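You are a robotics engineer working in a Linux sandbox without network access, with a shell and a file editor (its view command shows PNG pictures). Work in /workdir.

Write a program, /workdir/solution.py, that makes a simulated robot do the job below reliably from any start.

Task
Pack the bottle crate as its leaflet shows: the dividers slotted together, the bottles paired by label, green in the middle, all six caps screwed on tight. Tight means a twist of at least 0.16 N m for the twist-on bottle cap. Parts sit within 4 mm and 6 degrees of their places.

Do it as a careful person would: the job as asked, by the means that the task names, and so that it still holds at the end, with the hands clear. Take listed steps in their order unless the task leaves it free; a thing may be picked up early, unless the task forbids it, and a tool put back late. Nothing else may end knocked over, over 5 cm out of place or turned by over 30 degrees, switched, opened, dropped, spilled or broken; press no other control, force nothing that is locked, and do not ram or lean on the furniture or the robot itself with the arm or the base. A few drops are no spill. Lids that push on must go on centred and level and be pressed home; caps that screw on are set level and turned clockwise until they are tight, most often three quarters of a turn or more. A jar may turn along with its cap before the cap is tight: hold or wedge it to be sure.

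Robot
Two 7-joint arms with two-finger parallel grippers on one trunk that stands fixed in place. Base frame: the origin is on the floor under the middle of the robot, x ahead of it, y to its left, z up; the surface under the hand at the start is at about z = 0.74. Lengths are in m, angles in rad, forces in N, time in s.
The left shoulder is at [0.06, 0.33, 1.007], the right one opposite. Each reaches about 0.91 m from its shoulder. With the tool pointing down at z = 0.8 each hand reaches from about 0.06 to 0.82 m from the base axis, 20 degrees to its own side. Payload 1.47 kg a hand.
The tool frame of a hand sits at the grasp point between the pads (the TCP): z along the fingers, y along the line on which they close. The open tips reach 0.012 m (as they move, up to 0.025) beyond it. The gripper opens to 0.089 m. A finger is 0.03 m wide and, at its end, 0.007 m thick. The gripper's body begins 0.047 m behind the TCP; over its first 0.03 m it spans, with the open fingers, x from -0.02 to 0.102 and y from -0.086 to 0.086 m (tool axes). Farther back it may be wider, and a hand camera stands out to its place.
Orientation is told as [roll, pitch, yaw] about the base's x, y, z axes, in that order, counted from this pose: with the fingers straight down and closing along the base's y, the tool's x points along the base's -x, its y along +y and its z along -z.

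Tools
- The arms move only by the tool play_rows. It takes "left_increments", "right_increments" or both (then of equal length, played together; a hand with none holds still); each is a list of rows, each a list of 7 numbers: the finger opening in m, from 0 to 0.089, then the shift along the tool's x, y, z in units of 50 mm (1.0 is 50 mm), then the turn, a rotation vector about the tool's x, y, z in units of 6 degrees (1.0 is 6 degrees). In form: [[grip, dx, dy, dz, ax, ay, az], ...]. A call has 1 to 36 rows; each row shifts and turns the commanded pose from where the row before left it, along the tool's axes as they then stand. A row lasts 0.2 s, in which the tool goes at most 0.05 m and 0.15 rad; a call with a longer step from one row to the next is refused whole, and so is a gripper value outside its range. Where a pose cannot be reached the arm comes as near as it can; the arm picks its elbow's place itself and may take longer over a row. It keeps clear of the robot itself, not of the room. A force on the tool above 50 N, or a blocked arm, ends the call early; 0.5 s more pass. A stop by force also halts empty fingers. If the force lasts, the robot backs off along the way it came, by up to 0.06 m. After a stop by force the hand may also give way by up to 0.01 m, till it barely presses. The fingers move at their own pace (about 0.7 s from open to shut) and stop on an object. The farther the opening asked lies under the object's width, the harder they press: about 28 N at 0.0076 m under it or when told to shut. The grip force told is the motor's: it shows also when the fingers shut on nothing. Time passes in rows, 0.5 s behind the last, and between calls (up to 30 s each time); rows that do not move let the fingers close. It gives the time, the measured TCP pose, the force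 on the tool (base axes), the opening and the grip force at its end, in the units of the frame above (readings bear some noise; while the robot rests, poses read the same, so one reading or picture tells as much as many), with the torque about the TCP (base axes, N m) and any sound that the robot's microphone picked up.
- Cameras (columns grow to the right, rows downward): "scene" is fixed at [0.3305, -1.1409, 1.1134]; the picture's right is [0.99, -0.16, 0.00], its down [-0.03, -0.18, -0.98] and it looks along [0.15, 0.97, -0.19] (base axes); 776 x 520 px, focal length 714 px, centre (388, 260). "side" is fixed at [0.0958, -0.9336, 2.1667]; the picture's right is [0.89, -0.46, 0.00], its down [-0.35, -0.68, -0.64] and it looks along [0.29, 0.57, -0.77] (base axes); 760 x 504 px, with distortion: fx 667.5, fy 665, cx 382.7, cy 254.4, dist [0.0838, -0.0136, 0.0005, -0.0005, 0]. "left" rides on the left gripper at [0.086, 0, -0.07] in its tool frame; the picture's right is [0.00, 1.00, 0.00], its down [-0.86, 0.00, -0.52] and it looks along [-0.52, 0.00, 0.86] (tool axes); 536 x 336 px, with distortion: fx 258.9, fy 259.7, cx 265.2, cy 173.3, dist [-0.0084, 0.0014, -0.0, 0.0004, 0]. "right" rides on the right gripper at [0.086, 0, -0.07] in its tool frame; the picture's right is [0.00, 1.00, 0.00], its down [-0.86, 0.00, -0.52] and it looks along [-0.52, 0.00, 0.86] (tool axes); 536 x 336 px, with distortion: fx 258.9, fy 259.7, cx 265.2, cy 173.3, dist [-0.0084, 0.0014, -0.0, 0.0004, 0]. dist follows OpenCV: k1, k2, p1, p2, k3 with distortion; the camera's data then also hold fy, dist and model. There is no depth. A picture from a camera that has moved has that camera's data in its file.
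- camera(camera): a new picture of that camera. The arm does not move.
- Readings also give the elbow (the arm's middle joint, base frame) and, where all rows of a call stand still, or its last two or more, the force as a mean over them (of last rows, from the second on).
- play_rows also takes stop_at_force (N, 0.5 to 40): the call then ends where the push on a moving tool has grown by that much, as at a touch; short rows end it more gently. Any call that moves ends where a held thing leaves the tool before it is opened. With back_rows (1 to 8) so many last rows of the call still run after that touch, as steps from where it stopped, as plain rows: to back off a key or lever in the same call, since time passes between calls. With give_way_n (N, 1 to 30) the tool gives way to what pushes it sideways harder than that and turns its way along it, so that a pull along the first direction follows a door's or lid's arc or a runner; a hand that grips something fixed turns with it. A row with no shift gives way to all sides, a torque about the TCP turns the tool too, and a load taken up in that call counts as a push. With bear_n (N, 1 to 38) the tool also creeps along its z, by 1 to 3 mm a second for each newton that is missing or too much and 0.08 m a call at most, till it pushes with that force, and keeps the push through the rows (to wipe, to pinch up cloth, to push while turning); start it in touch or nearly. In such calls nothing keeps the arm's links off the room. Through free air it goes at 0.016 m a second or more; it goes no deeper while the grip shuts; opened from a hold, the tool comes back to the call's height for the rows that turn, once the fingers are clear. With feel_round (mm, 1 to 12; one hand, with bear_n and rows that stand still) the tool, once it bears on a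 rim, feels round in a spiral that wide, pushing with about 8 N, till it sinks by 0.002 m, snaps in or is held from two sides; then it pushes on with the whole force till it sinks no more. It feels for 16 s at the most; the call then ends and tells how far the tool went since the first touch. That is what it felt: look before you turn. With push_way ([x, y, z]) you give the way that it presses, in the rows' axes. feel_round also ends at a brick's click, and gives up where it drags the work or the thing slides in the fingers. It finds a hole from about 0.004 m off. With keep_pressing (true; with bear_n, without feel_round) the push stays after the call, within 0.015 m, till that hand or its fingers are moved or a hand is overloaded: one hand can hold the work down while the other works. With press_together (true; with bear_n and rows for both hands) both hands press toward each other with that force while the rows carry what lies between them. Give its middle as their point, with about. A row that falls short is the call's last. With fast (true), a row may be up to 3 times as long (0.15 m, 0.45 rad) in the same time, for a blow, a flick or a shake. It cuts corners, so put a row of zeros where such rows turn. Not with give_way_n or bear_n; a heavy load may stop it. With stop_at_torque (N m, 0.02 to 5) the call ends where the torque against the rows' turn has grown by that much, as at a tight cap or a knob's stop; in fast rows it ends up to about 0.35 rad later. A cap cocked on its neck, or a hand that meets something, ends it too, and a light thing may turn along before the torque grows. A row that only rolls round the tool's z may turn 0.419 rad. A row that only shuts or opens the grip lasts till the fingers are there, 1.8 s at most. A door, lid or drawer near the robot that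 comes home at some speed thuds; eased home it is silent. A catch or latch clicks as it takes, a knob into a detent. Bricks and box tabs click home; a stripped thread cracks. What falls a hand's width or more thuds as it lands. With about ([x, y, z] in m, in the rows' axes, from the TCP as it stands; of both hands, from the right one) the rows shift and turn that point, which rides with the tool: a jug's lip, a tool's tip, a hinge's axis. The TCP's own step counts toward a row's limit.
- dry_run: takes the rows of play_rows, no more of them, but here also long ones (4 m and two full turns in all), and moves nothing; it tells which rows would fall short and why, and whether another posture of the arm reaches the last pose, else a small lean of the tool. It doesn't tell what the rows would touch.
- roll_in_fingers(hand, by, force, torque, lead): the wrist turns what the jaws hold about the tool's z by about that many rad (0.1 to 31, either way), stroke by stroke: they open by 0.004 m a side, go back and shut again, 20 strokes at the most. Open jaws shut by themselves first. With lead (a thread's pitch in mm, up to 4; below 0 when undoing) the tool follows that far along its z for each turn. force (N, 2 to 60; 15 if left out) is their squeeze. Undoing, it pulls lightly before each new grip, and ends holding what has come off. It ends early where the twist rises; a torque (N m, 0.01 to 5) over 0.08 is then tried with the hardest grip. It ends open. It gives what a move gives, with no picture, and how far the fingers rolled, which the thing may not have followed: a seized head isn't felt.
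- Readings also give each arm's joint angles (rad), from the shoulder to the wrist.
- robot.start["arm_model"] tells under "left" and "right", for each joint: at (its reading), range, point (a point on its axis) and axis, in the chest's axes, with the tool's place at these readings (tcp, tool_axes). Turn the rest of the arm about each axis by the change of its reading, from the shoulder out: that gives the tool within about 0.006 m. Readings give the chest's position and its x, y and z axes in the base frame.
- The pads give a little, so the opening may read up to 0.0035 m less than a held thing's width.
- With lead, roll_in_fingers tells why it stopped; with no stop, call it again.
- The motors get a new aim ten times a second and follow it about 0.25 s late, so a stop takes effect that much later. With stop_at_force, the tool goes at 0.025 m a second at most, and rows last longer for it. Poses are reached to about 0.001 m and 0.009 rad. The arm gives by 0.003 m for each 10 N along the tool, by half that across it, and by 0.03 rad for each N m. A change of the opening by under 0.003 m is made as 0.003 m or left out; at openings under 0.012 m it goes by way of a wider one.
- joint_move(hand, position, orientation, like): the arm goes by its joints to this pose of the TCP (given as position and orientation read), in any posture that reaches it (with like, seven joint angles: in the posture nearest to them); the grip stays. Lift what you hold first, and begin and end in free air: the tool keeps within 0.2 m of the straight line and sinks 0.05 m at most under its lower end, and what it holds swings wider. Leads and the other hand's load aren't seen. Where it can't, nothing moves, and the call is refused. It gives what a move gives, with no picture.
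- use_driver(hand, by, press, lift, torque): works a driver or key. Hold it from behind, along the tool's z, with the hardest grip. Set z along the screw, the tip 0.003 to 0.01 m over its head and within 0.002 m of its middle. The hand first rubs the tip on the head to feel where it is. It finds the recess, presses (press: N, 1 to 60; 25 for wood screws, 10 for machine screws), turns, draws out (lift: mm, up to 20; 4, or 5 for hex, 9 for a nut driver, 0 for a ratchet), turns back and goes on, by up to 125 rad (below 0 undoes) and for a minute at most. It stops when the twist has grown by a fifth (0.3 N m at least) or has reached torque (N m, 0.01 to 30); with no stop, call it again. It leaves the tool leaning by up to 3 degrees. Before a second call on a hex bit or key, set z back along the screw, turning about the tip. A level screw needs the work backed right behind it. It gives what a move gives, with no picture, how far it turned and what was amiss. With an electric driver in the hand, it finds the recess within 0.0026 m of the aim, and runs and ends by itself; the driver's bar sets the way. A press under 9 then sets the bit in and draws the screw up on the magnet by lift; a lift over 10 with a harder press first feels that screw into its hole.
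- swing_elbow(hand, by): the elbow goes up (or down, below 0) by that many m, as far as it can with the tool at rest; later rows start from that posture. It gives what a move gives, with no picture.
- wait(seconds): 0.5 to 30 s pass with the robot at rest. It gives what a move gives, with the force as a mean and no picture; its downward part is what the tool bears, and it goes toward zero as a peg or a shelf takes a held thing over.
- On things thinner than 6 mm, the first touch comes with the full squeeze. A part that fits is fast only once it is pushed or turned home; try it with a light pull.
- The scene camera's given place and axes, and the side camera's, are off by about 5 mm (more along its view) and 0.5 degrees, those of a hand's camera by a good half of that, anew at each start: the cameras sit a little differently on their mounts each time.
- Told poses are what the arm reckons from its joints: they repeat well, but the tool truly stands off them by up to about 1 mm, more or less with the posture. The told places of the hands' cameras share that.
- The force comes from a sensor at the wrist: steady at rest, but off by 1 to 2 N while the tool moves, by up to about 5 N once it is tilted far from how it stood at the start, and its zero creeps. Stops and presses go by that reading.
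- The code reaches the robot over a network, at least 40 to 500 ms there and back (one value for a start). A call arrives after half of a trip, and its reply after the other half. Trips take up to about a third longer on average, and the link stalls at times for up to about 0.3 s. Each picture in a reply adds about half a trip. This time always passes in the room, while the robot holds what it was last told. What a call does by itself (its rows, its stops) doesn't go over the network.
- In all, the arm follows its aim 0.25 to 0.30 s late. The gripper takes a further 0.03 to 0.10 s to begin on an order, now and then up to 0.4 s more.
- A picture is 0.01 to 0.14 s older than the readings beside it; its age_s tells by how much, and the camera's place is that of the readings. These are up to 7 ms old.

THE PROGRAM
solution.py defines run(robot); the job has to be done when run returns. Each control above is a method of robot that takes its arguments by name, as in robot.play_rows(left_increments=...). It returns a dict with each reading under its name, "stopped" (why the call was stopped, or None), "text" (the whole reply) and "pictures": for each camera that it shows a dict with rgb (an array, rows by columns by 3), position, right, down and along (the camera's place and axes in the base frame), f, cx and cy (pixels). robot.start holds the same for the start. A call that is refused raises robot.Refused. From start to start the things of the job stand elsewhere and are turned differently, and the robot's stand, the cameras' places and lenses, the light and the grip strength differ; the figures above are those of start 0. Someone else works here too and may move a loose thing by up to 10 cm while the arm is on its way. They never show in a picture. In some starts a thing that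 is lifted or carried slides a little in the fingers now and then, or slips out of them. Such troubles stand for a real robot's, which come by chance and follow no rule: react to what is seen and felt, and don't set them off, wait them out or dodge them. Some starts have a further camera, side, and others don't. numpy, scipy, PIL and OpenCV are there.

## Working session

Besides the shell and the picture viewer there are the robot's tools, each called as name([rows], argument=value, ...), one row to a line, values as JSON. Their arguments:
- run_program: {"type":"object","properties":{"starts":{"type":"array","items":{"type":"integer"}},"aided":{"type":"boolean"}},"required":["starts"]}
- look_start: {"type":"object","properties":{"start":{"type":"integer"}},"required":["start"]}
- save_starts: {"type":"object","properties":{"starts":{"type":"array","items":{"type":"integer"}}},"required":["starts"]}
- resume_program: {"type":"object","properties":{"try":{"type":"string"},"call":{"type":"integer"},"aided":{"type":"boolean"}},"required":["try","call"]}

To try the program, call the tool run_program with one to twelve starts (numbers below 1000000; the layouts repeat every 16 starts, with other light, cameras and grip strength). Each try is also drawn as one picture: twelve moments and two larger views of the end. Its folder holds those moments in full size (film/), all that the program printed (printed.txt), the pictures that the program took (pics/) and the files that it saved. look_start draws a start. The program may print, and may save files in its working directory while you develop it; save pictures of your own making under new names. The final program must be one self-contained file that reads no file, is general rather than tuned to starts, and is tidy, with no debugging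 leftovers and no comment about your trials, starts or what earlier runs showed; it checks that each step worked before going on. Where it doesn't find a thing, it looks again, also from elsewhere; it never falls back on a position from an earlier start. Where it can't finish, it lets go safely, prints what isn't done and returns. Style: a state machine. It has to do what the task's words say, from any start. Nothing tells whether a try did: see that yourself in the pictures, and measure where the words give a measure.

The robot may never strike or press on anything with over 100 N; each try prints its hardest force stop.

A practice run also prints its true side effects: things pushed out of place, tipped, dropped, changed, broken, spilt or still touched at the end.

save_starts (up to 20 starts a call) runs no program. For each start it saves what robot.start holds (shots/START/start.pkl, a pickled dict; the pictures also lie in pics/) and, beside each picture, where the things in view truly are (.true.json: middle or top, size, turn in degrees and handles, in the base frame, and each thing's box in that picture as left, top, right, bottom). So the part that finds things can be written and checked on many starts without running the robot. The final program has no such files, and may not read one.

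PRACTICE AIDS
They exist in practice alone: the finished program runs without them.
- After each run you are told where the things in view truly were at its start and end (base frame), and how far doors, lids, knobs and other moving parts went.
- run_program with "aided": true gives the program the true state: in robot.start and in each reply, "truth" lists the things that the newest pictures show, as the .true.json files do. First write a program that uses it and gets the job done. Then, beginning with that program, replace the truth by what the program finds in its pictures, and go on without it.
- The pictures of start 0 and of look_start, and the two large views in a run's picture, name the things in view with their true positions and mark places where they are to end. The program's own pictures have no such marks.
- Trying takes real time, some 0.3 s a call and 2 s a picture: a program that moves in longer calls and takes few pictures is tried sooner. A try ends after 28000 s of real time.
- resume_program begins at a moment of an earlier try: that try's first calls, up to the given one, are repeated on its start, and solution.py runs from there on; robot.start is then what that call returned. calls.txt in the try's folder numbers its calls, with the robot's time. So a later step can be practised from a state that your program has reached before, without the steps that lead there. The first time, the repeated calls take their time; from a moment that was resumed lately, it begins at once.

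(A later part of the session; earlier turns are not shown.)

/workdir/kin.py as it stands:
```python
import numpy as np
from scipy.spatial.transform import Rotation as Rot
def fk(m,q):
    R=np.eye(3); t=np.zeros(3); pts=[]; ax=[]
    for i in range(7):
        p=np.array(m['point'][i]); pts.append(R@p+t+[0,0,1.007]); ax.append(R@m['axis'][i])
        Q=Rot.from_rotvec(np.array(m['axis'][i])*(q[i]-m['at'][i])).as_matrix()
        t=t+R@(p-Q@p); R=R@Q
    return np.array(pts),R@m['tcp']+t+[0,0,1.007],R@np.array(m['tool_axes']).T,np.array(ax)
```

View /workdir/pics/a.png

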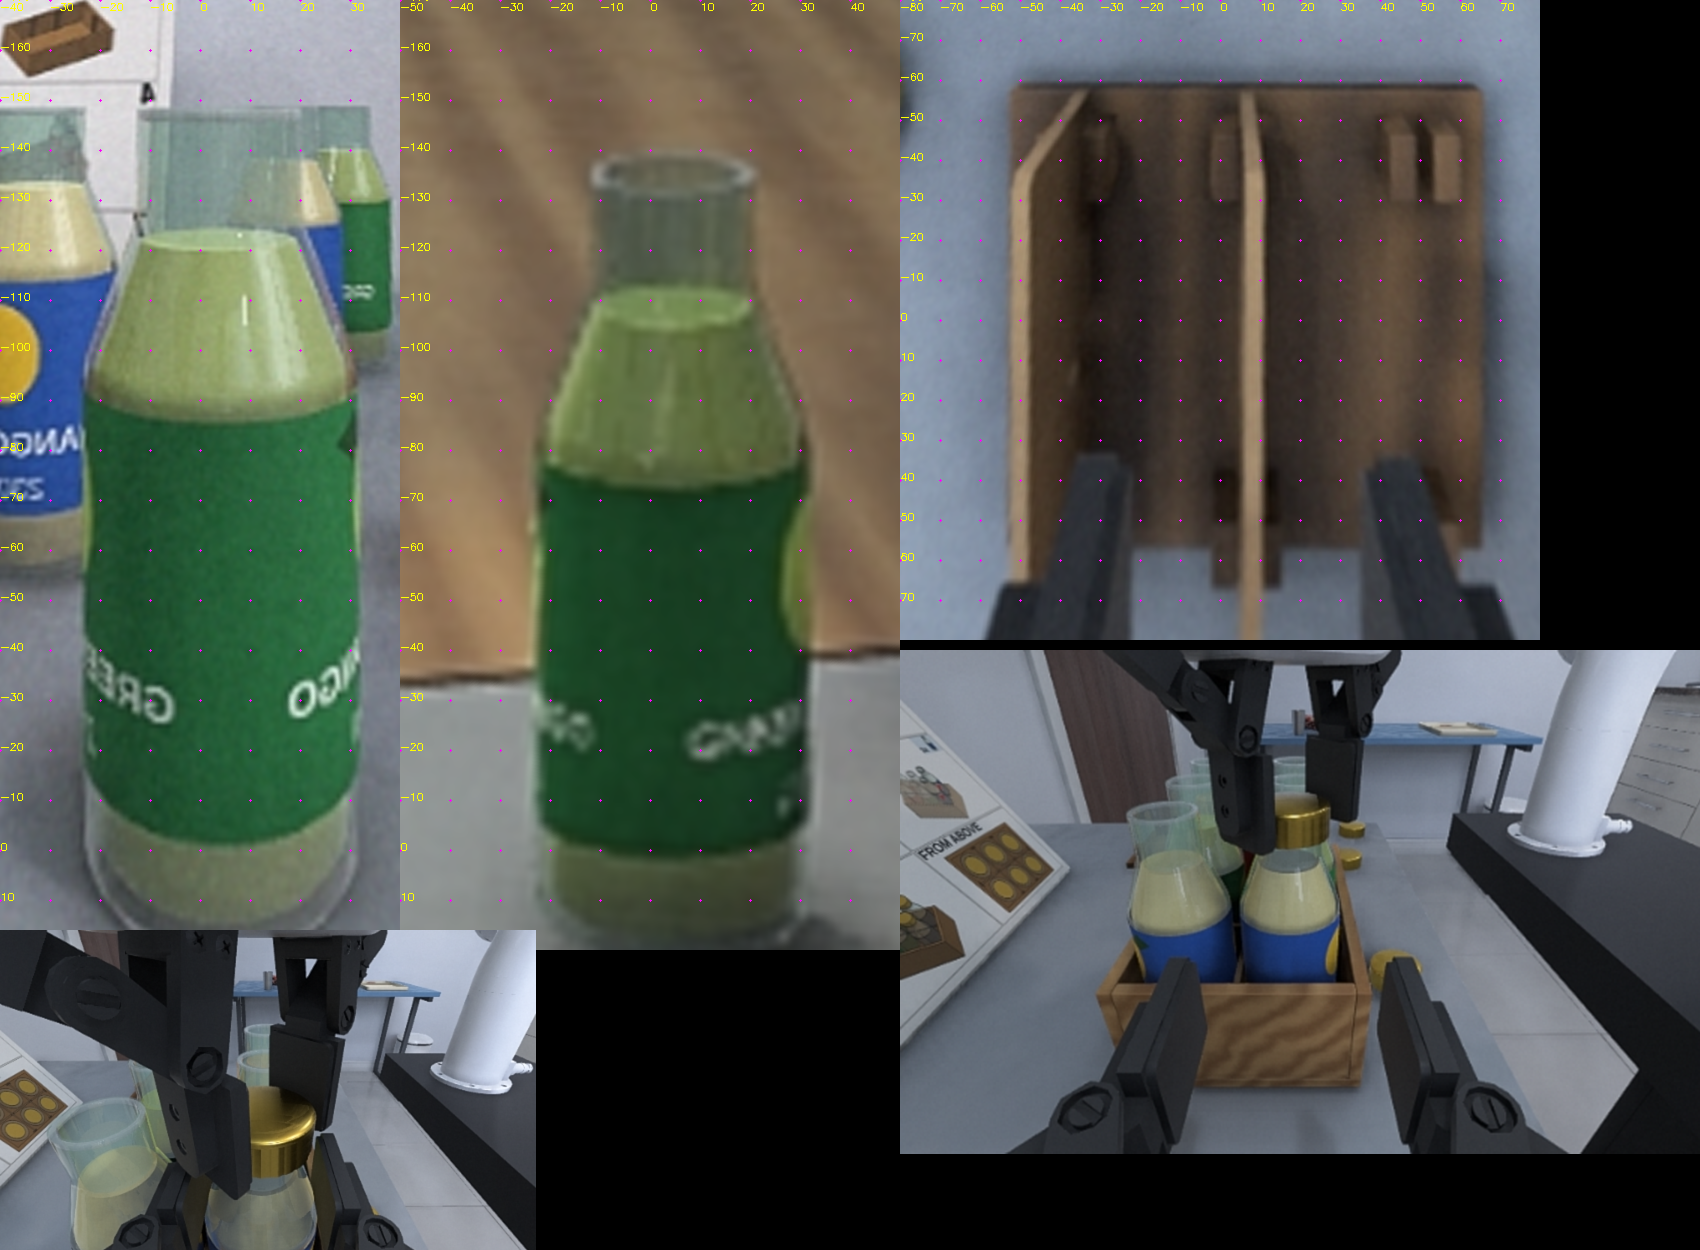

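```bash
cd /workdir; cat > p_core.py <<'E'
"""Pack a bottle crate as its leaflet shows: dividers, red, green and blue pair, caps.

The empty crate is set lengthwise where both hands reach every cell.  The right hand fits
the dividers and the caps, the left hand the bottles.  Each cap is tightened from above
while the other hand holds its bottle from the side.  All places come from the hand cameras.
"""
from dataclasses import dataclass, field

import cv2
import numpy as np
from scipy.spatial.transform import Rotation

# Sizes of the things, in m.
TABLE = 0.74
CRATE_HALF = np.array([0.101, 0.0695])
WALL = 0.008
FLOOR = TABLE + WALL
RIM = TABLE + 0.075
CELL = 0.063
LONG, SHORT = 0.184, 0.121
DIVIDER_H, DIVIDER_T = 0.062, 0.003
RACK_HALF = np.array([0.057, 0.058])
RACK_PITCH = 0.042
RACK_SLOTS = {1: LONG, 0: SHORT, -1: SHORT}
BOTTLE_R, NECK_R = 0.027, 0.0165
BOTTLE_H, NECK_H, BODY_H = 0.148, 0.123, 0.094
CAP_R, CAP_H = 0.02, 0.016
CAPPED_H = 0.1515
COLUMNS = {"red": 1, "green": 0, "blue": -1}

# The robot.
OPEN = 0.089
TIP = 0.025
WRIST_REACH, WRIST_BACK, WRIST_ASIDE = 0.638, 0.247, 0.076
YAW_RANGE = (0.3, 5.95)
TRAVEL_Z = 0.95
TOOL_DOWN = np.diag([-1.0, 1.0, -1.0])
TIGHT_TWIST = 0.34


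class Trouble(Exception):
    """A step did not work as it should."""


# ------------------------------------------------------------------ geometry

def heading(angle):
    return np.array([np.cos(angle), np.sin(angle)])


def wrap(angle, period=2 * np.pi):
    return (angle + period / 2) % period - period / 2


def dist(a, b):
    return float(np.hypot(a[0] - b[0], a[1] - b[1]))


def placed(place, points):
    """Base coordinates of points (2D or 3D) given in the frame of place = (x, y, yaw)."""
    out = np.array(points, float)
    c, s = heading(place[2])
    out[..., :2] = out[..., :2] @ np.array([[c, s], [-s, c]]) + place[:2]
    return out


def within(place, points):
    """The reverse of placed."""
    out = np.array(points, float)
    c, s = heading(place[2])
    out[..., :2] = (out[..., :2] - place[:2]) @ np.array([[c, -s], [s, c]])
    return out


def lattice(*axes):
    return np.stack(np.meshgrid(*axes, indexing="ij"), -1).reshape(-1, len(axes))


def tool_axes(yaw, pitch, roll=0.0):
    return Rotation.from_euler("xyz", [roll, pitch, yaw]).as_matrix() @ TOOL_DOWN


def block(place, half, top):
    """A solid that stands on the table: x, y, yaw, half sizes, corner radius, top."""
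    return (*place, *half, 0.0, top)


def post(xy, radius, top):
    return (xy[0], xy[1], 0.0, 0.0, 0.0, radius, top)


def gaps(points, solids):
    """Distance from each point to the nearest solid; below 0 inside one."""
    out = np.full(points.shape[:-1], 1.0)
    for *place, half_x, half_y, radius, top in solids:
        over = np.abs(within(place, points[..., :2])) - [half_x, half_y]
        flat = np.linalg.norm(np.maximum(over, 0), axis=-1) + np.minimum(over.max(-1), 0) - radius
        out = np.minimum(out, np.maximum(flat, points[..., 2] - top))
    return out


def hand_points(pose, opening):
    """Points on the fingers, their links, the gripper's body and its cameras."""
    parts = [lattice([-0.038, 0, 0.038], np.linspace(-0.052, 0.052, 5), [-0.075, -0.11, -0.15]),
             lattice([0.065, 0.085, 0.105], [-0.022, 0, 0.022], [-0.05, -0.09]),
             lattice([-0.072, -0.05], [-0.022, 0, 0.022], [-0.1, -0.14])]
    for z, thick in ((TIP, 0.007), (0.004, 0.012), (-0.02, 0.022), (-0.04, 0.036), (-0.06, 0.042)):
        out = opening / 2 + thick
        parts.append(lattice([-0.016, 0, 0.016], [-out, -opening / 2, opening / 2, out], [z]))
    return np.vstack(parts) @ tool_axes(*pose[3:]).T + pose[:3]


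# ------------------------------------------------------------------ arms

class Arm:
    """One arm.  A pose is (x, y, z, yaw, pitch); yaw counts on past a half turn."""

    def __init__(self, robot, name):
        self.robot, self.name = robot, name
        self.side = 1 if name == "left" else -1
        self.reply = robot.start
        self.shoulder = np.add(robot.start["chest position"], [0.06, 0.33 * self.side, 0])
        self.rest = np.array([0.4, 0.38 * self.side, 1.08, 0.75 * np.pi * self.side, 0])
        self.opening = OPEN
        self.aim = self.frame()
        self.pose = np.array([*self.aim[0], 0, 0])

    def reading(self, key):
        return np.array(self.reply[f"{self.name}_{key}"], float)

    def frame(self):
        """The measured place and axes of the tool."""
        roll, pitch, yaw = self.reading("orientation")
        return self.reading("position"), tool_axes(yaw, pitch, roll)

    def bearing(self, xy):
        return np.arctan2(xy[1] - self.shoulder[1], xy[0] - self.shoulder[0])

    def yaw_range(self, xy):
        return np.sort(self.bearing(xy) + self.side * np.array(YAW_RANGE))

    def yaws(self, xy, yaw, period=2 * np.pi):
        """Those of yaw + k * period that the wrist allows over xy, the nearest first."""
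        low, high = self.yaw_range(xy)
        allowed = np.arange(low + (yaw - low) % period, high, period)
        return sorted(allowed, key=lambda a: abs(a - self.pose[3]))

    def spare(self, pose):
        """How much farther the arm could stretch at this pose."""
        axis = tool_axes(*pose[3:])[:, 2]
        offset = np.asarray(pose[:3]) - WRIST_BACK * axis - self.shoulder
        along = offset @ axis
        return WRIST_REACH - np.hypot(along, np.linalg.norm(offset - along * axis) - WRIST_ASIDE)

    def in_reach(self, pose):
        """The pose, drawn toward the shoulder as far as needed."""
        pose = np.array(pose, float)
        for _ in range(4):
            pose[:2] += min(self.spare(pose), 0) * heading(self.bearing(pose))
        return pose

    def play(self, rows, **options):
        rows = [[float(v) for v in (self.opening, *row)] for row in rows]
        for first in range(0, len(rows), 36):
            self.reply = self.robot.play_rows(**{f"{self.name}_increments": rows[first:first + 36]}, **options)
            if self.reply["stopped"]:
                break
        return self.reply["stopped"]

    def adopt(self):
        """Take the measured pose for the commanded one."""
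        self.aim = self.frame()
        place, axes = self.aim
        yaw = self.pose[3] + wrap(np.arctan2(-axes[0, 1], axes[1, 1]) - self.pose[3])
        pitch = np.arctan2(-axes[:2, 2] @ heading(yaw), -axes[2, 2])
        self.pose = np.array([*place, yaw, pitch])

    def error(self):
        place, axes = self.frame()
        return np.linalg.norm(place - self.aim[0]), Rotation.from_matrix(axes.T @ self.aim[1]).magnitude()

    def move(self, *poses, step=0.04, touch=None):
        """Go through the poses.  With touch (N), stop at a contact and tell whether there was one."""
        rows = []
        for goal in map(self.in_reach, poses):
            start, change = self.pose, goal - self.pose
            only_rolls = np.abs(np.delete(change, 3)).max() < 1e-9 and np.allclose(self.aim[1], tool_axes(*start[3:]))
            count = max(np.linalg.norm(change[:3]) / step, np.hypot(*change[3:]) / (0.4 if only_rolls else 0.13), 1)
            for pose in np.linspace(start, goal, int(np.ceil(count)) + 1)[1:]:
                place, axes = self.in_reach(pose)[:3], tool_axes(*pose[3:])
                turn = Rotation.from_matrix(self.aim[1].T @ axes).as_rotvec()
                rows.append([*((place - self.aim[0]) @ self.aim[1] / 0.05), *(turn / np.radians(6))])
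                self.aim = place, axes
            self.pose = goal
        stopped = self.play(rows, **({"stop_at_force": touch} if touch else {}))
        shift, turn = self.error()
        if touch and stopped and "as was asked" in stopped:
            way = change[:3] / max(np.linalg.norm(change[:3]), 1e-9)
            self.pose[:3] += way * (way @ (self.frame()[0] - self.pose[:3]))
            self.aim = self.pose[:3].copy(), self.aim[1]
            return True
        if stopped or shift > 0.008 or turn > 0.06:
            self.adopt()
            raise Trouble(stopped or f"the {self.name} hand fell short by {shift:.3f} m and {turn:.2f} rad")
        return False

    def at(self, xy=None, z=None, yaw=None, pitch=None):
        """The commanded pose with some of its parts replaced."""
        new = [*((None, None) if xy is None else xy[:2]), z, yaw, pitch]
        return np.array([old if value is None else value for old, value in zip(self.pose, new)])

    def travel(self, pose, height=TRAVEL_Z, step=0.04):
        """Go up, across at the given height or above it, and down."""
        over = np.array(pose, float)
        over[2] = max(over[2], height)
        way = [self.at(z=height)] if self.pose[2] < height - 0.002 else []
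        self.move(*way, over, *([pose] if over[2] > pose[2] else []), step=step)

    def settle(self, pose):
        """Go to a nearby pose in free air and take out what error remains."""
        self.move(pose, step=0.02)
        for _ in range(2):
            shift, turn = self.error()
            if shift < 0.0009 and turn < 0.008:
                break
            self.aim = self.frame()
            self.move(pose)

    def jaws(self, opening):
        self.opening = opening
        if self.play([[0] * 6]):
            self.adopt()
        return float(self.reading("grip_width"))

    def holds(self, width, slack=0.003):
        return abs(self.reading("grip_width") - width) < slack and self.reading("grasp_force") > 5

    def feel(self):
        """Force and torque on the tool at rest."""
        if self.play([[0] * 6] * 3):
            self.adopt()
        return self.reading("ft_force"), self.reading("torque")

    def home(self):
        """Go to the resting pose by the joints, with the elbow up."""
        like = [-self.side * self.bearing(self.rest), -0.6, 0.0, 2.3, 0.0, 1.4, -0.9]
        self.reply = self.robot.joint_move(hand=self.name, position=self.rest[:3].tolist(), like=like,
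                                           orientation=[0.0, 0.0, float(self.rest[3])])
        self.pose = self.rest.copy()
        self.aim = self.rest[:3].copy(), tool_axes(*self.rest[3:])
        if self.reply["stopped"]:
            self.adopt()
            raise Trouble(self.reply["stopped"])

    def park(self):
        """Get out of the other hand's way."""
        if np.linalg.norm(self.pose[:3] - self.rest[:3]) > 0.01:
            self.travel([*self.rest[:3], np.clip(self.pose[3], *self.yaw_range(self.rest)), 0])

E
python3 -c "
from kin import *; from util import *
np.set_printoptions(precision=3,suppress=True)
for h,s in (('left',1),('right',-1)):
    print(fk(start(4)['arm_model'][h],[-0.146,-0.6,0,2.3,0,1.4,-0.9])[1:3])"
```

```text
(array([0.37 , 0.376, 1.068]), array([[ 0.728, -0.684,  0.041],
       [-0.685, -0.729,  0.006],
       [ 0.026, -0.032, -0.999]]))
(array([ 0.37 , -0.376,  1.068]), array([[ 0.728,  0.684,  0.041],
       [ 0.685, -0.729, -0.006],
       [ 0.026,  0.033, -0.999]]))
```

```bash
cd /workdir && ls && cat p_core.py
```

```text
base.py
capt.py
kin.py
meas.py
mont.py
p_core.py
pics
runs
shots
solution.py
start0
util.py
"""Pack a bottle crate as its leaflet shows: dividers, red, green and blue pair, caps.

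The empty crate is set lengthwise where both hands reach every cell.  The right hand fits
the dividers and the caps, the left hand the bottles.  Each cap is tightened from above
while the other hand holds its bottle from the side.  All places come from the hand cameras.
"""
from dataclasses import dataclass, field

import cv2
import numpy as np
from scipy.spatial.transform import Rotation

# Sizes of the things, in m.
TABLE = 0.74
CRATE_HALF = np.array([0.101, 0.0695])
WALL = 0.008
FLOOR = TABLE + WALL
RIM = TABLE + 0.075
CELL = 0.063
LONG, SHORT = 0.184, 0.121
DIVIDER_H, DIVIDER_T = 0.062, 0.003
RACK_HALF = np.array([0.057, 0.058])
RACK_PITCH = 0.042
RACK_SLOTS = {1: LONG, 0: SHORT, -1: SHORT}
BOTTLE_R, NECK_R = 0.027, 0.0165
BOTTLE_H, NECK_H, BODY_H = 0.148, 0.123, 0.094
CAP_R, CAP_H = 0.02, 0.016
CAPPED_H = 0.1515
COLUMNS = {"red": 1, "green": 0, "blue": -1}

# The robot.
OPEN = 0.089
TIP = 0.025
WRIST_REACH, WRIST_BACK, WRIST_ASIDE = 0.638, 0.247, 0.076
YAW_RANGE = (0.3, 5.95)
TRAVEL_Z = 0.95
TOOL_DOWN = np.diag([-1.0, 1.0, -1.0])
TIGHT_TWIST = 0.34


class Trouble(Exception):
    """A step did not work as it should."""


# ------------------------------------------------------------------ geometry

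def heading(angle):
    return np.array([np.cos(angle), np.sin(angle)])


def wrap(angle, period=2 * np.pi):
    return (angle + period / 2) % period - period / 2


def dist(a, b):
    return float(np.hypot(a[0] - b[0], a[1] - b[1]))


def placed(place, points):
    """Base coordinates of points (2D or 3D) given in the frame of place = (x, y, yaw)."""
    out = np.array(points, float)
    c, s = heading(place[2])
    out[..., :2] = out[..., :2] @ np.array([[c, s], [-s, c]]) + place[:2]
    return out


def within(place, points):
    """The reverse of placed."""
    out = np.array(points, float)
    c, s = heading(place[2])
    out[..., :2] = (out[..., :2] - place[:2]) @ np.array([[c, -s], [s, c]])
    return out


def lattice(*axes):
    return np.stack(np.meshgrid(*axes, indexing="ij"), -1).reshape(-1, len(axes))


def tool_axes(yaw, pitch, roll=0.0):
    return Rotation.from_euler("xyz", [roll, pitch, yaw]).as_matrix() @ TOOL_DOWN


def block(place, half, top):
    """A solid that stands on the table: x, y, yaw, half sizes, corner radius, top."""
    return (*place, *half, 0.0, top)


def post(xy, radius, top):
    return (xy[0], xy[1], 0.0, 0.0, 0.0, radius, top)


def gaps(points, solids):
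    """Distance from each point to the nearest solid; below 0 inside one."""
    out = np.full(points.shape[:-1], 1.0)
    for *place, half_x, half_y, radius, top in solids:
        over = np.abs(within(place, points[..., :2])) - [half_x, half_y]
        flat = np.linalg.norm(np.maximum(over, 0), axis=-1) + np.minimum(over.max(-1), 0) - radius
        out = np.minimum(out, np.maximum(flat, points[..., 2] - top))
    return out


def hand_points(pose, opening):
    """Points on the fingers, their links, the gripper's body and its cameras."""
    parts = [lattice([-0.038, 0, 0.038], np.linspace(-0.052, 0.052, 5), [-0.075, -0.11, -0.15]),
             lattice([0.065, 0.085, 0.105], [-0.022, 0, 0.022], [-0.05, -0.09]),
             lattice([-0.072, -0.05], [-0.022, 0, 0.022], [-0.1, -0.14])]
    for z, thick in ((TIP, 0.007), (0.004, 0.012), (-0.02, 0.022), (-0.04, 0.036), (-0.06, 0.042)):
        out = opening / 2 + thick
        parts.append(lattice([-0.016, 0, 0.016], [-out, -opening / 2, opening / 2, out], [z]))
    return np.vstack(parts) @ tool_axes(*pose[3:]).T + pose[:3]


# ------------------------------------------------------------------ arms

class Arm:
    """One arm.  A pose is (x, y, z, yaw, pitch); yaw counts on past a half turn."""

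    def __init__(self, robot, name):
        self.robot, self.name = robot, name
        self.side = 1 if name == "left" else -1
        self.reply = robot.start
        self.shoulder = np.add(robot.start["chest position"], [0.06, 0.33 * self.side, 0])
        self.rest = np.array([0.4, 0.38 * self.side, 1.08, 0.75 * np.pi * self.side, 0])
        self.opening = OPEN
        self.aim = self.frame()
        self.pose = np.array([*self.aim[0], 0, 0])

    def reading(self, key):
        return np.array(self.reply[f"{self.name}_{key}"], float)

    def frame(self):
        """The measured place and axes of the tool."""
        roll, pitch, yaw = self.reading("orientation")
        return self.reading("position"), tool_axes(yaw, pitch, roll)

    def bearing(self, xy):
        return np.arctan2(xy[1] - self.shoulder[1], xy[0] - self.shoulder[0])

    def yaw_range(self, xy):
        return np.sort(self.bearing(xy) + self.side * np.array(YAW_RANGE))

    def yaws(self, xy, yaw, period=2 * np.pi):
        """Those of yaw + k * period that the wrist allows over xy, the nearest first."""
        low, high = self.yaw_range(xy)
        allowed = np.arange(low + (yaw - low) % period, high, period)
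        return sorted(allowed, key=lambda a: abs(a - self.pose[3]))

    def spare(self, pose):
        """How much farther the arm could stretch at this pose."""
        axis = tool_axes(*pose[3:])[:, 2]
        offset = np.asarray(pose[:3]) - WRIST_BACK * axis - self.shoulder
        along = offset @ axis
        return WRIST_REACH - np.hypot(along, np.linalg.norm(offset - along * axis) - WRIST_ASIDE)

    def in_reach(self, pose):
        """The pose, drawn toward the shoulder as far as needed."""
        pose = np.array(pose, float)
        for _ in range(4):
            pose[:2] += min(self.spare(pose), 0) * heading(self.bearing(pose))
        return pose

    def play(self, rows, **options):
        rows = [[float(v) for v in (self.opening, *row)] for row in rows]
        for first in range(0, len(rows), 36):
            self.reply = self.robot.play_rows(**{f"{self.name}_increments": rows[first:first + 36]}, **options)
            if self.reply["stopped"]:
                break
        return self.reply["stopped"]

    def adopt(self):
        """Take the measured pose for the commanded one."""
        self.aim = self.frame()
        place, axes = self.aim
        yaw = self.pose[3] + wrap(np.arctan2(-axes[0, 1], axes[1, 1]) - self.pose[3])
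        pitch = np.arctan2(-axes[:2, 2] @ heading(yaw), -axes[2, 2])
        self.pose = np.array([*place, yaw, pitch])

    def error(self):
        place, axes = self.frame()
        return np.linalg.norm(place - self.aim[0]), Rotation.from_matrix(axes.T @ self.aim[1]).magnitude()

    def move(self, *poses, step=0.04, touch=None):
        """Go through the poses.  With touch (N), stop at a contact and tell whether there was one."""
        rows = []
        for goal in map(self.in_reach, poses):
            start, change = self.pose, goal - self.pose
            only_rolls = np.abs(np.delete(change, 3)).max() < 1e-9 and np.allclose(self.aim[1], tool_axes(*start[3:]))
            count = max(np.linalg.norm(change[:3]) / step, np.hypot(*change[3:]) / (0.4 if only_rolls else 0.13), 1)
            for pose in np.linspace(start, goal, int(np.ceil(count)) + 1)[1:]:
                place, axes = self.in_reach(pose)[:3], tool_axes(*pose[3:])
                turn = Rotation.from_matrix(self.aim[1].T @ axes).as_rotvec()
                rows.append([*((place - self.aim[0]) @ self.aim[1] / 0.05), *(turn / np.radians(6))])
                self.aim = place, axes
            self.pose = goal
        stopped = self.play(rows, **({"stop_at_force": touch} if touch else {}))
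        shift, turn = self.error()
        if touch and stopped and "as was asked" in stopped:
            way = change[:3] / max(np.linalg.norm(change[:3]), 1e-9)
            self.pose[:3] += way * (way @ (self.frame()[0] - self.pose[:3]))
            self.aim = self.pose[:3].copy(), self.aim[1]
            return True
        if stopped or shift > 0.008 or turn > 0.06:
            self.adopt()
            raise Trouble(stopped or f"the {self.name} hand fell short by {shift:.3f} m and {turn:.2f} rad")
        return False

    def at(self, xy=None, z=None, yaw=None, pitch=None):
        """The commanded pose with some of its parts replaced."""
        new = [*((None, None) if xy is None else xy[:2]), z, yaw, pitch]
        return np.array([old if value is None else value for old, value in zip(self.pose, new)])

    def travel(self, pose, height=TRAVEL_Z, step=0.04):
        """Go up, across at the given height or above it, and down."""
        over = np.array(pose, float)
        over[2] = max(over[2], height)
        way = [self.at(z=height)] if self.pose[2] < height - 0.002 else []
        self.move(*way, over, *([pose] if over[2] > pose[2] else []), step=step)

    def settle(self, pose):
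        """Go to a nearby pose in free air and take out what error remains."""
        self.move(pose, step=0.02)
        for _ in range(2):
            shift, turn = self.error()
            if shift < 0.0009 and turn < 0.008:
                break
            self.aim = self.frame()
            self.move(pose)

    def jaws(self, opening):
        self.opening = opening
        if self.play([[0] * 6]):
            self.adopt()
        return float(self.reading("grip_width"))

    def holds(self, width, slack=0.003):
        return abs(self.reading("grip_width") - width) < slack and self.reading("grasp_force") > 5

    def feel(self):
        """Force and torque on the tool at rest."""
        if self.play([[0] * 6] * 3):
            self.adopt()
        return self.reading("ft_force"), self.reading("torque")

    def home(self):
        """Go to the resting pose by the joints, with the elbow up."""
        like = [-self.side * self.bearing(self.rest), -0.6, 0.0, 2.3, 0.0, 1.4, -0.9]
        self.reply = self.robot.joint_move(hand=self.name, position=self.rest[:3].tolist(), like=like,
                                           orientation=[0.0, 0.0, float(self.rest[3])])
        self.pose = self.rest.copy()
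        self.aim = self.rest[:3].copy(), tool_axes(*self.rest[3:])
        if self.reply["stopped"]:
            self.adopt()
            raise Trouble(self.reply["stopped"])

    def park(self):
        """Get out of the other hand's way."""
        if np.linalg.norm(self.pose[:3] - self.rest[:3]) > 0.01:
            self.travel([*self.rest[:3], np.clip(self.pose[3], *self.yaw_range(self.rest)), 0])
```

```bash
cd /workdir && cat base.py && cat solution.py && cat util.py mont.py meas.py && ls runs shots/0 shots/0/pics
```

```text
import numpy as np, cv2, pickle
from scipy.spatial.transform import Rotation as Rot
R0=np.diag([-1.,1.,-1.])
def ori(roll=0,pitch=0,yaw=0): return Rot.from_euler('xyz',[roll,pitch,yaw]).as_matrix()@R0
def short(r):
    return ' | '.join(l for l in r['text'].split('\n') if not l.startswith(('left_','right_','chest','clock')) and 'joints allow' not in l)
def uv(a): return np.array([np.cos(a),np.sin(a)]),np.array([-np.sin(a),np.cos(a)])
class Bot:
    def __init__(s,robot):
        s.r=robot; s.last=robot.start
        s.grip={h:(0.0 if s.last[h+'_grasp_force']>5 else min(0.089,s.last[h+'_grip_width'])) for h in('left','right')}
        s.cmd={h:s.pose(h) for h in s.grip}; s.n=0
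    def pose(s,h): return np.array(s.last[h+'_position']),ori(*s.last[h+'_orientation'])
    def rows(s,h,p,R,v=0.04,w=0.14):
        p0,Ra=s.cmd[h]
        rv=Rot.from_matrix(Ra.T@R).as_rotvec()
        n=int(max(1,np.ceil(np.linalg.norm(p-p0)/v),np.ceil(np.linalg.norm(rv)/w)))
        out=[]
        for i in range(n):
            Ri=Ra@Rot.from_rotvec(rv*i/n).as_matrix()
            out.append([s.grip[h],*(Ri.T@(p-p0)/n/0.05),*(rv/n/np.radians(6))])
        return [[float(x) for x in r] for r in out]
    def play(s,h,rows,**k):
        for i in range(0,len(rows),36):
            s.last=s.r.play_rows(**{h+'_increments':rows[i:i+36]},**k)
            if s.last['stopped']: break
        return s.last
    def sync(s,h): s.cmd[h]=s.pose(h)
    def go(s,h,p,R=None,v=0.04,w=0.14,**k):
        if R is None: R=s.cmd[h][1]
        p=np.array(p,float)
        r=s.play(h,s.rows(h,p,R,v,w),**k); s.cmd[h]=(p,R)
        if r['stopped'] or np.linalg.norm(s.pose(h)[0]-p)>0.006: s.sync(h); s.show(h,'  !short')
        return r
    def z(s,h,z,**k): return s.go(h,[*s.cmd[h][0][:2],z],**k)
    def jaw(s,h,g):
        s.grip[h]=g
        return s.play(h,[[g,0,0,0,0,0,0]])
    def show(s,h,tag=''):
        l=s.last; print(tag,l['clock'],h[0],l[h+'_position'],l[h+'_orientation'],'F',l[h+'_ft_force'],'T',l[h+'_torque'],'w',l[h+'_grip_width'],l[h+'_grasp_force'],short(l))
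    def pic(s,cam,tag=None):
        r=s.r.camera(camera=cam); s.truth=r.get('truth',[])
        if tag: pickle.dump((r['pictures'][cam],{k:v for k,v in s.last.items() if k not in('pictures','text','truth')},s.truth),open(f'{tag}.pkl','wb'))
        return r['pictures'][cam]
    def tr(s,name,cam='side',near=None):
        if cam: s.pic(cam)
        L=[t for t in s.truth if name in t['name']]
        if near is not None: return min(L,key=lambda t:np.linalg.norm(np.array(t['centre'][:2])-near[:2]))
        return L
import numpy as np, cv2, pickle
from scipy.spatial.transform import Rotation as Rot
R0=np.diag([-1.,1.,-1.])
def ori(roll=0,pitch=0,yaw=0): return Rot.from_euler('xyz',[roll,pitch,yaw]).as_matrix()@R0
def short(r):
    return ' | '.join(l for l in r['text'].split('\n') if not l.startswith(('left_','right_','chest','clock')) and 'joints allow' not in l)
def uv(a): return np.array([np.cos(a),np.sin(a)]),np.array([-np.sin(a),np.cos(a)])
class Bot:
    def __init__(s,robot):
        s.r=robot; s.last=robot.start
        s.grip={h:(0.0 if s.last[h+'_grasp_force']>5 else min(0.089,s.last[h+'_grip_width'])) for h in('left','right')}
        s.cmd={h:s.pose(h) for h in s.grip}; s.n=0
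    def pose(s,h): return np.array(s.last[h+'_position']),ori(*s.last[h+'_orientation'])
    def rows(s,h,p,R,v=0.04,w=0.14):
        p0,Ra=s.cmd[h]
        rv=Rot.from_matrix(Ra.T@R).as_rotvec()
        n=int(max(1,np.ceil(np.linalg.norm(p-p0)/v),np.ceil(np.linalg.norm(rv)/w)))
        out=[]
        for i in range(n):
            Ri=Ra@Rot.from_rotvec(rv*i/n).as_matrix()
            out.append([s.grip[h],*(Ri.T@(p-p0)/n/0.05),*(rv/n/np.radians(6))])
        return [[float(x) for x in r] for r in out]
    def play(s,h,rows,**k):
        for i in range(0,len(rows),36):
            s.last=s.r.play_rows(**{h+'_increments':rows[i:i+36]},**k)
            if s.last['stopped']: break
        return s.last
    def sync(s,h): s.cmd[h]=s.pose(h)
    def go(s,h,p,R=None,v=0.04,w=0.14,**k):
        if R is None: R=s.cmd[h][1]
        p=np.array(p,float)
        r=s.play(h,s.rows(h,p,R,v,w),**k); s.cmd[h]=(p,R)
        if r['stopped'] or np.linalg.norm(s.pose(h)[0]-p)>0.006: s.sync(h); s.show(h,'  !short')
        return r
    def z(s,h,z,**k): return s.go(h,[*s.cmd[h][0][:2],z],**k)
    def jaw(s,h,g):
        s.grip[h]=g
        return s.play(h,[[g,0,0,0,0,0,0]])
    def show(s,h,tag=''):
        l=s.last; print(tag,l['clock'],h[0],l[h+'_position'],l[h+'_orientation'],'F',l[h+'_ft_force'],'T',l[h+'_torque'],'w',l[h+'_grip_width'],l[h+'_grasp_force'],short(l))
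    def pic(s,cam,tag=None):
        r=s.r.camera(camera=cam); s.truth=r.get('truth',[])
        if tag: pickle.dump((r['pictures'][cam],{k:v for k,v in s.last.items() if k not in('pictures','text','truth')},s.truth),open(f'{tag}.pkl','wb'))
        return r['pictures'][cam]
    def tr(s,name,cam='side',near=None):
        if cam: s.pic(cam)
        L=[t for t in s.truth if name in t['name']]
        if near is not None: return min(L,key=lambda t:np.linalg.norm(np.array(t['centre'][:2])-near[:2]))
        return L
def run(robot):
    b=Bot(robot); h='right'
    def fetch(near,cell,yaw=0.0):
        d=np.array(near); b.grip[h]=0.06; R=ori(0,0,yaw)
        b.z(h,0.95); b.go(h,[*d,0.95],R); b.z(h,0.80); b.z(h,0.767,stop_at_force=5); b.jaw(h,0); b.z(h,0.95)
        g=np.array(cell); b.go(h,[*g,0.95]); t=b.tr('mango',h,near=g); g=np.array(t['centre'][:2])
        b.go(h,[*g,0.93]); b.play(h,[[0.0]*7]*4); b.f0=np.array(b.last[h+'_ft_force']); b.t0=np.array(b.last[h+'_torque']); b.z(h,0.90,stop_at_force=4,v=0.003); b.rel0=None; rep(g,'set'); return g
    def rep(g,tag=''):
        t=b.tr('cap',h,near=g); s=b.tr('mango',None,near=g); rel=t['yaw']-s['yaw']
        if b.rel0 is None: b.rel0=rel
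        p,R=b.pose(h); T=np.array(b.last[h+'_torque'])-b.t0
        print(tag,'F',np.round(b.last[h+'_ft_force']-b.f0,1),'T',np.round(T,2),'twist %.2f'%(-T@R[:,2]),'lean %.1f'%np.degrees(np.arccos(-R[2,2])),s['centre'],s['yaw'],s['tilt'],'rel',(b.rel0-rel)%360,short(b.last)[:90])
    g=fetch((.487,-.245),(.44,.034),yaw=0.5)
    b.play(h,[[0,0,0,0,0,0,3]]*10,bear_n=5); rep(g,'run'); b.sync(h)
    b.jaw(h,0.05); b.play(h,[[0.05,0,0,0,0,0,3]]*4); b.sync(h)
    L='left'; RH=np.array([[0,-1,0],[0,0,-1],[1,0,0.]])
    b.jaw(L,0.055); b.go(L,[0.44,0.25,0.95],ori(0,0,1.57)); b.go(L,[g[0],0.15,0.867],RH); b.show(L); print(b.last['left_joint angles']); b.pic(L)
    b.go(L,[g[0],g[1]+0.014,0.867],RH,stop_at_force=5); b.show(L); b.jaw(L,0); b.show(L); b.jaw(h,0); b.pic('scene'); b.pic(L)
    for i in range(9):
        b.play(h,[[0.0,0,0,0,0,0,0.5]]*3+[[0.0]*7]*3); rep(g); print('     left T',b.last['left_torque'])
    b.show(L)
    for i in range(4):
        b.play(h,[[0.0,0,0,0,0,0,-0.3]]*3+[[0.0]*7]*3); rep(g,'undo')
import json,glob,pickle,numpy as np
def truth(s):
    out={}
    for f in glob.glob(f'/workdir/shots/{s}/pics/*.true.json'):
        for t in json.load(open(f))['things']:
            out[(t['name'],tuple(t['centre']))]=t
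    return [out[k] for k in sorted(out)]
def start(s): return pickle.load(open(f'/workdir/shots/{s}/start.pkl','rb'))
import sys
from PIL import Image, ImageDraw
def mont(files,out,cols=2,sc=1.0,crop=None):
    ims=[Image.open(f).convert('RGB') for f in files]
    if crop: ims=[i.crop(crop) for i in ims]
    ims=[i.resize((int(i.width*sc),int(i.height*sc)),Image.LANCZOS) for i in ims]
    w=max(i.width for i in ims);h=max(i.height for i in ims)
    M=Image.new('RGB',(w*cols,h*((len(ims)+cols-1)//cols)))
    for k,i in enumerate(ims):
        ImageDraw.Draw(i).text((2,2),files[k].split('/')[-1][:-4],fill=(255,255,0))
        M.paste(i,(k%cols*w,k//cols*h))
    M.save(out)
if __name__=='__main__':
    mont(sys.argv[4:],sys.argv[1],int(sys.argv[2]),float(sys.argv[3]))
import json,numpy as np,cv2
def load(p):
    d=json.load(open(p+'.json')); d['rgb']=cv2.imread(p+'.png'); return d
def proj(d,X):
    c=(X-d['position'])@np.array([d['right'],d['down'],d['along']]).T
    return c[...,:2]/c[...,2:]*[d['f'],d.get('fy',d['f'])]+[d['cx'],d['cy']]
def plane(d,o,u,v,ur,vr,s=5,tick=10):
    U,V=np.meshgrid(np.arange(ur[0]*s,ur[1]*s)/s,np.arange(vr[0]*s,vr[1]*s)/s)
    X=np.array(o)+U[...,None]*np.array(u)/1e3+V[...,None]*np.array(v)/1e3
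    m=proj(d,X).astype(np.float32); im=cv2.remap(d['rgb'],m[...,0],m[...,1],cv2.INTER_CUBIC)
    for a in range(ur[0],ur[1],tick):
        cv2.putText(im,str(a),((a-ur[0])*s,10),0,0.35,(0,255,255))
        for b in range(vr[0],vr[1],tick): cv2.circle(im,((a-ur[0])*s,(b-vr[0])*s),1,(255,0,255),-1)
    for b in range(vr[0],vr[1],tick): cv2.putText(im,str(b),(0,(b-vr[0])*s),0,0.35,(0,255,255))
    return im
if __name__=='__main__':
    P='runs/002_start0/pics/'
    cv2.imwrite('pics/a1.png',plane(load(P+'031_left'),[.497,.335,.74],[0,1,0],[0,0,-1],(-40,40),(-170,20)))
    a=np.radians(-81)
    cv2.imwrite('pics/a2.png',plane(load('runs/004_start4/pics/043_right'),[.599,-.2995,.748],[np.cos(.035),np.sin(.035),0],[np.sin(.035),-np.cos(.035),0],(-80,80),(-80,80),4))
    cv2.imwrite('pics/a3.png',plane(load('shots/6/pics/000_scene'),[.435,.313,.74],[.98,-.195,0],[0,0,-1],(-50,50),(-170,20)))
runs:
002_start0
003_start7
004_start4
005_start4
006_start4
007_start4
008_start4
009_start4
010_start4
011_start4

shots/0:
pics
start.pkl

shots/0/pics:
000_left.json
000_left.png
000_left.true.json
000_right.json
000_right.png
000_right.true.json
000_scene.json
000_scene.png
000_scene.true.json
000_side.json
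000_side.png
000_side.true.json
```

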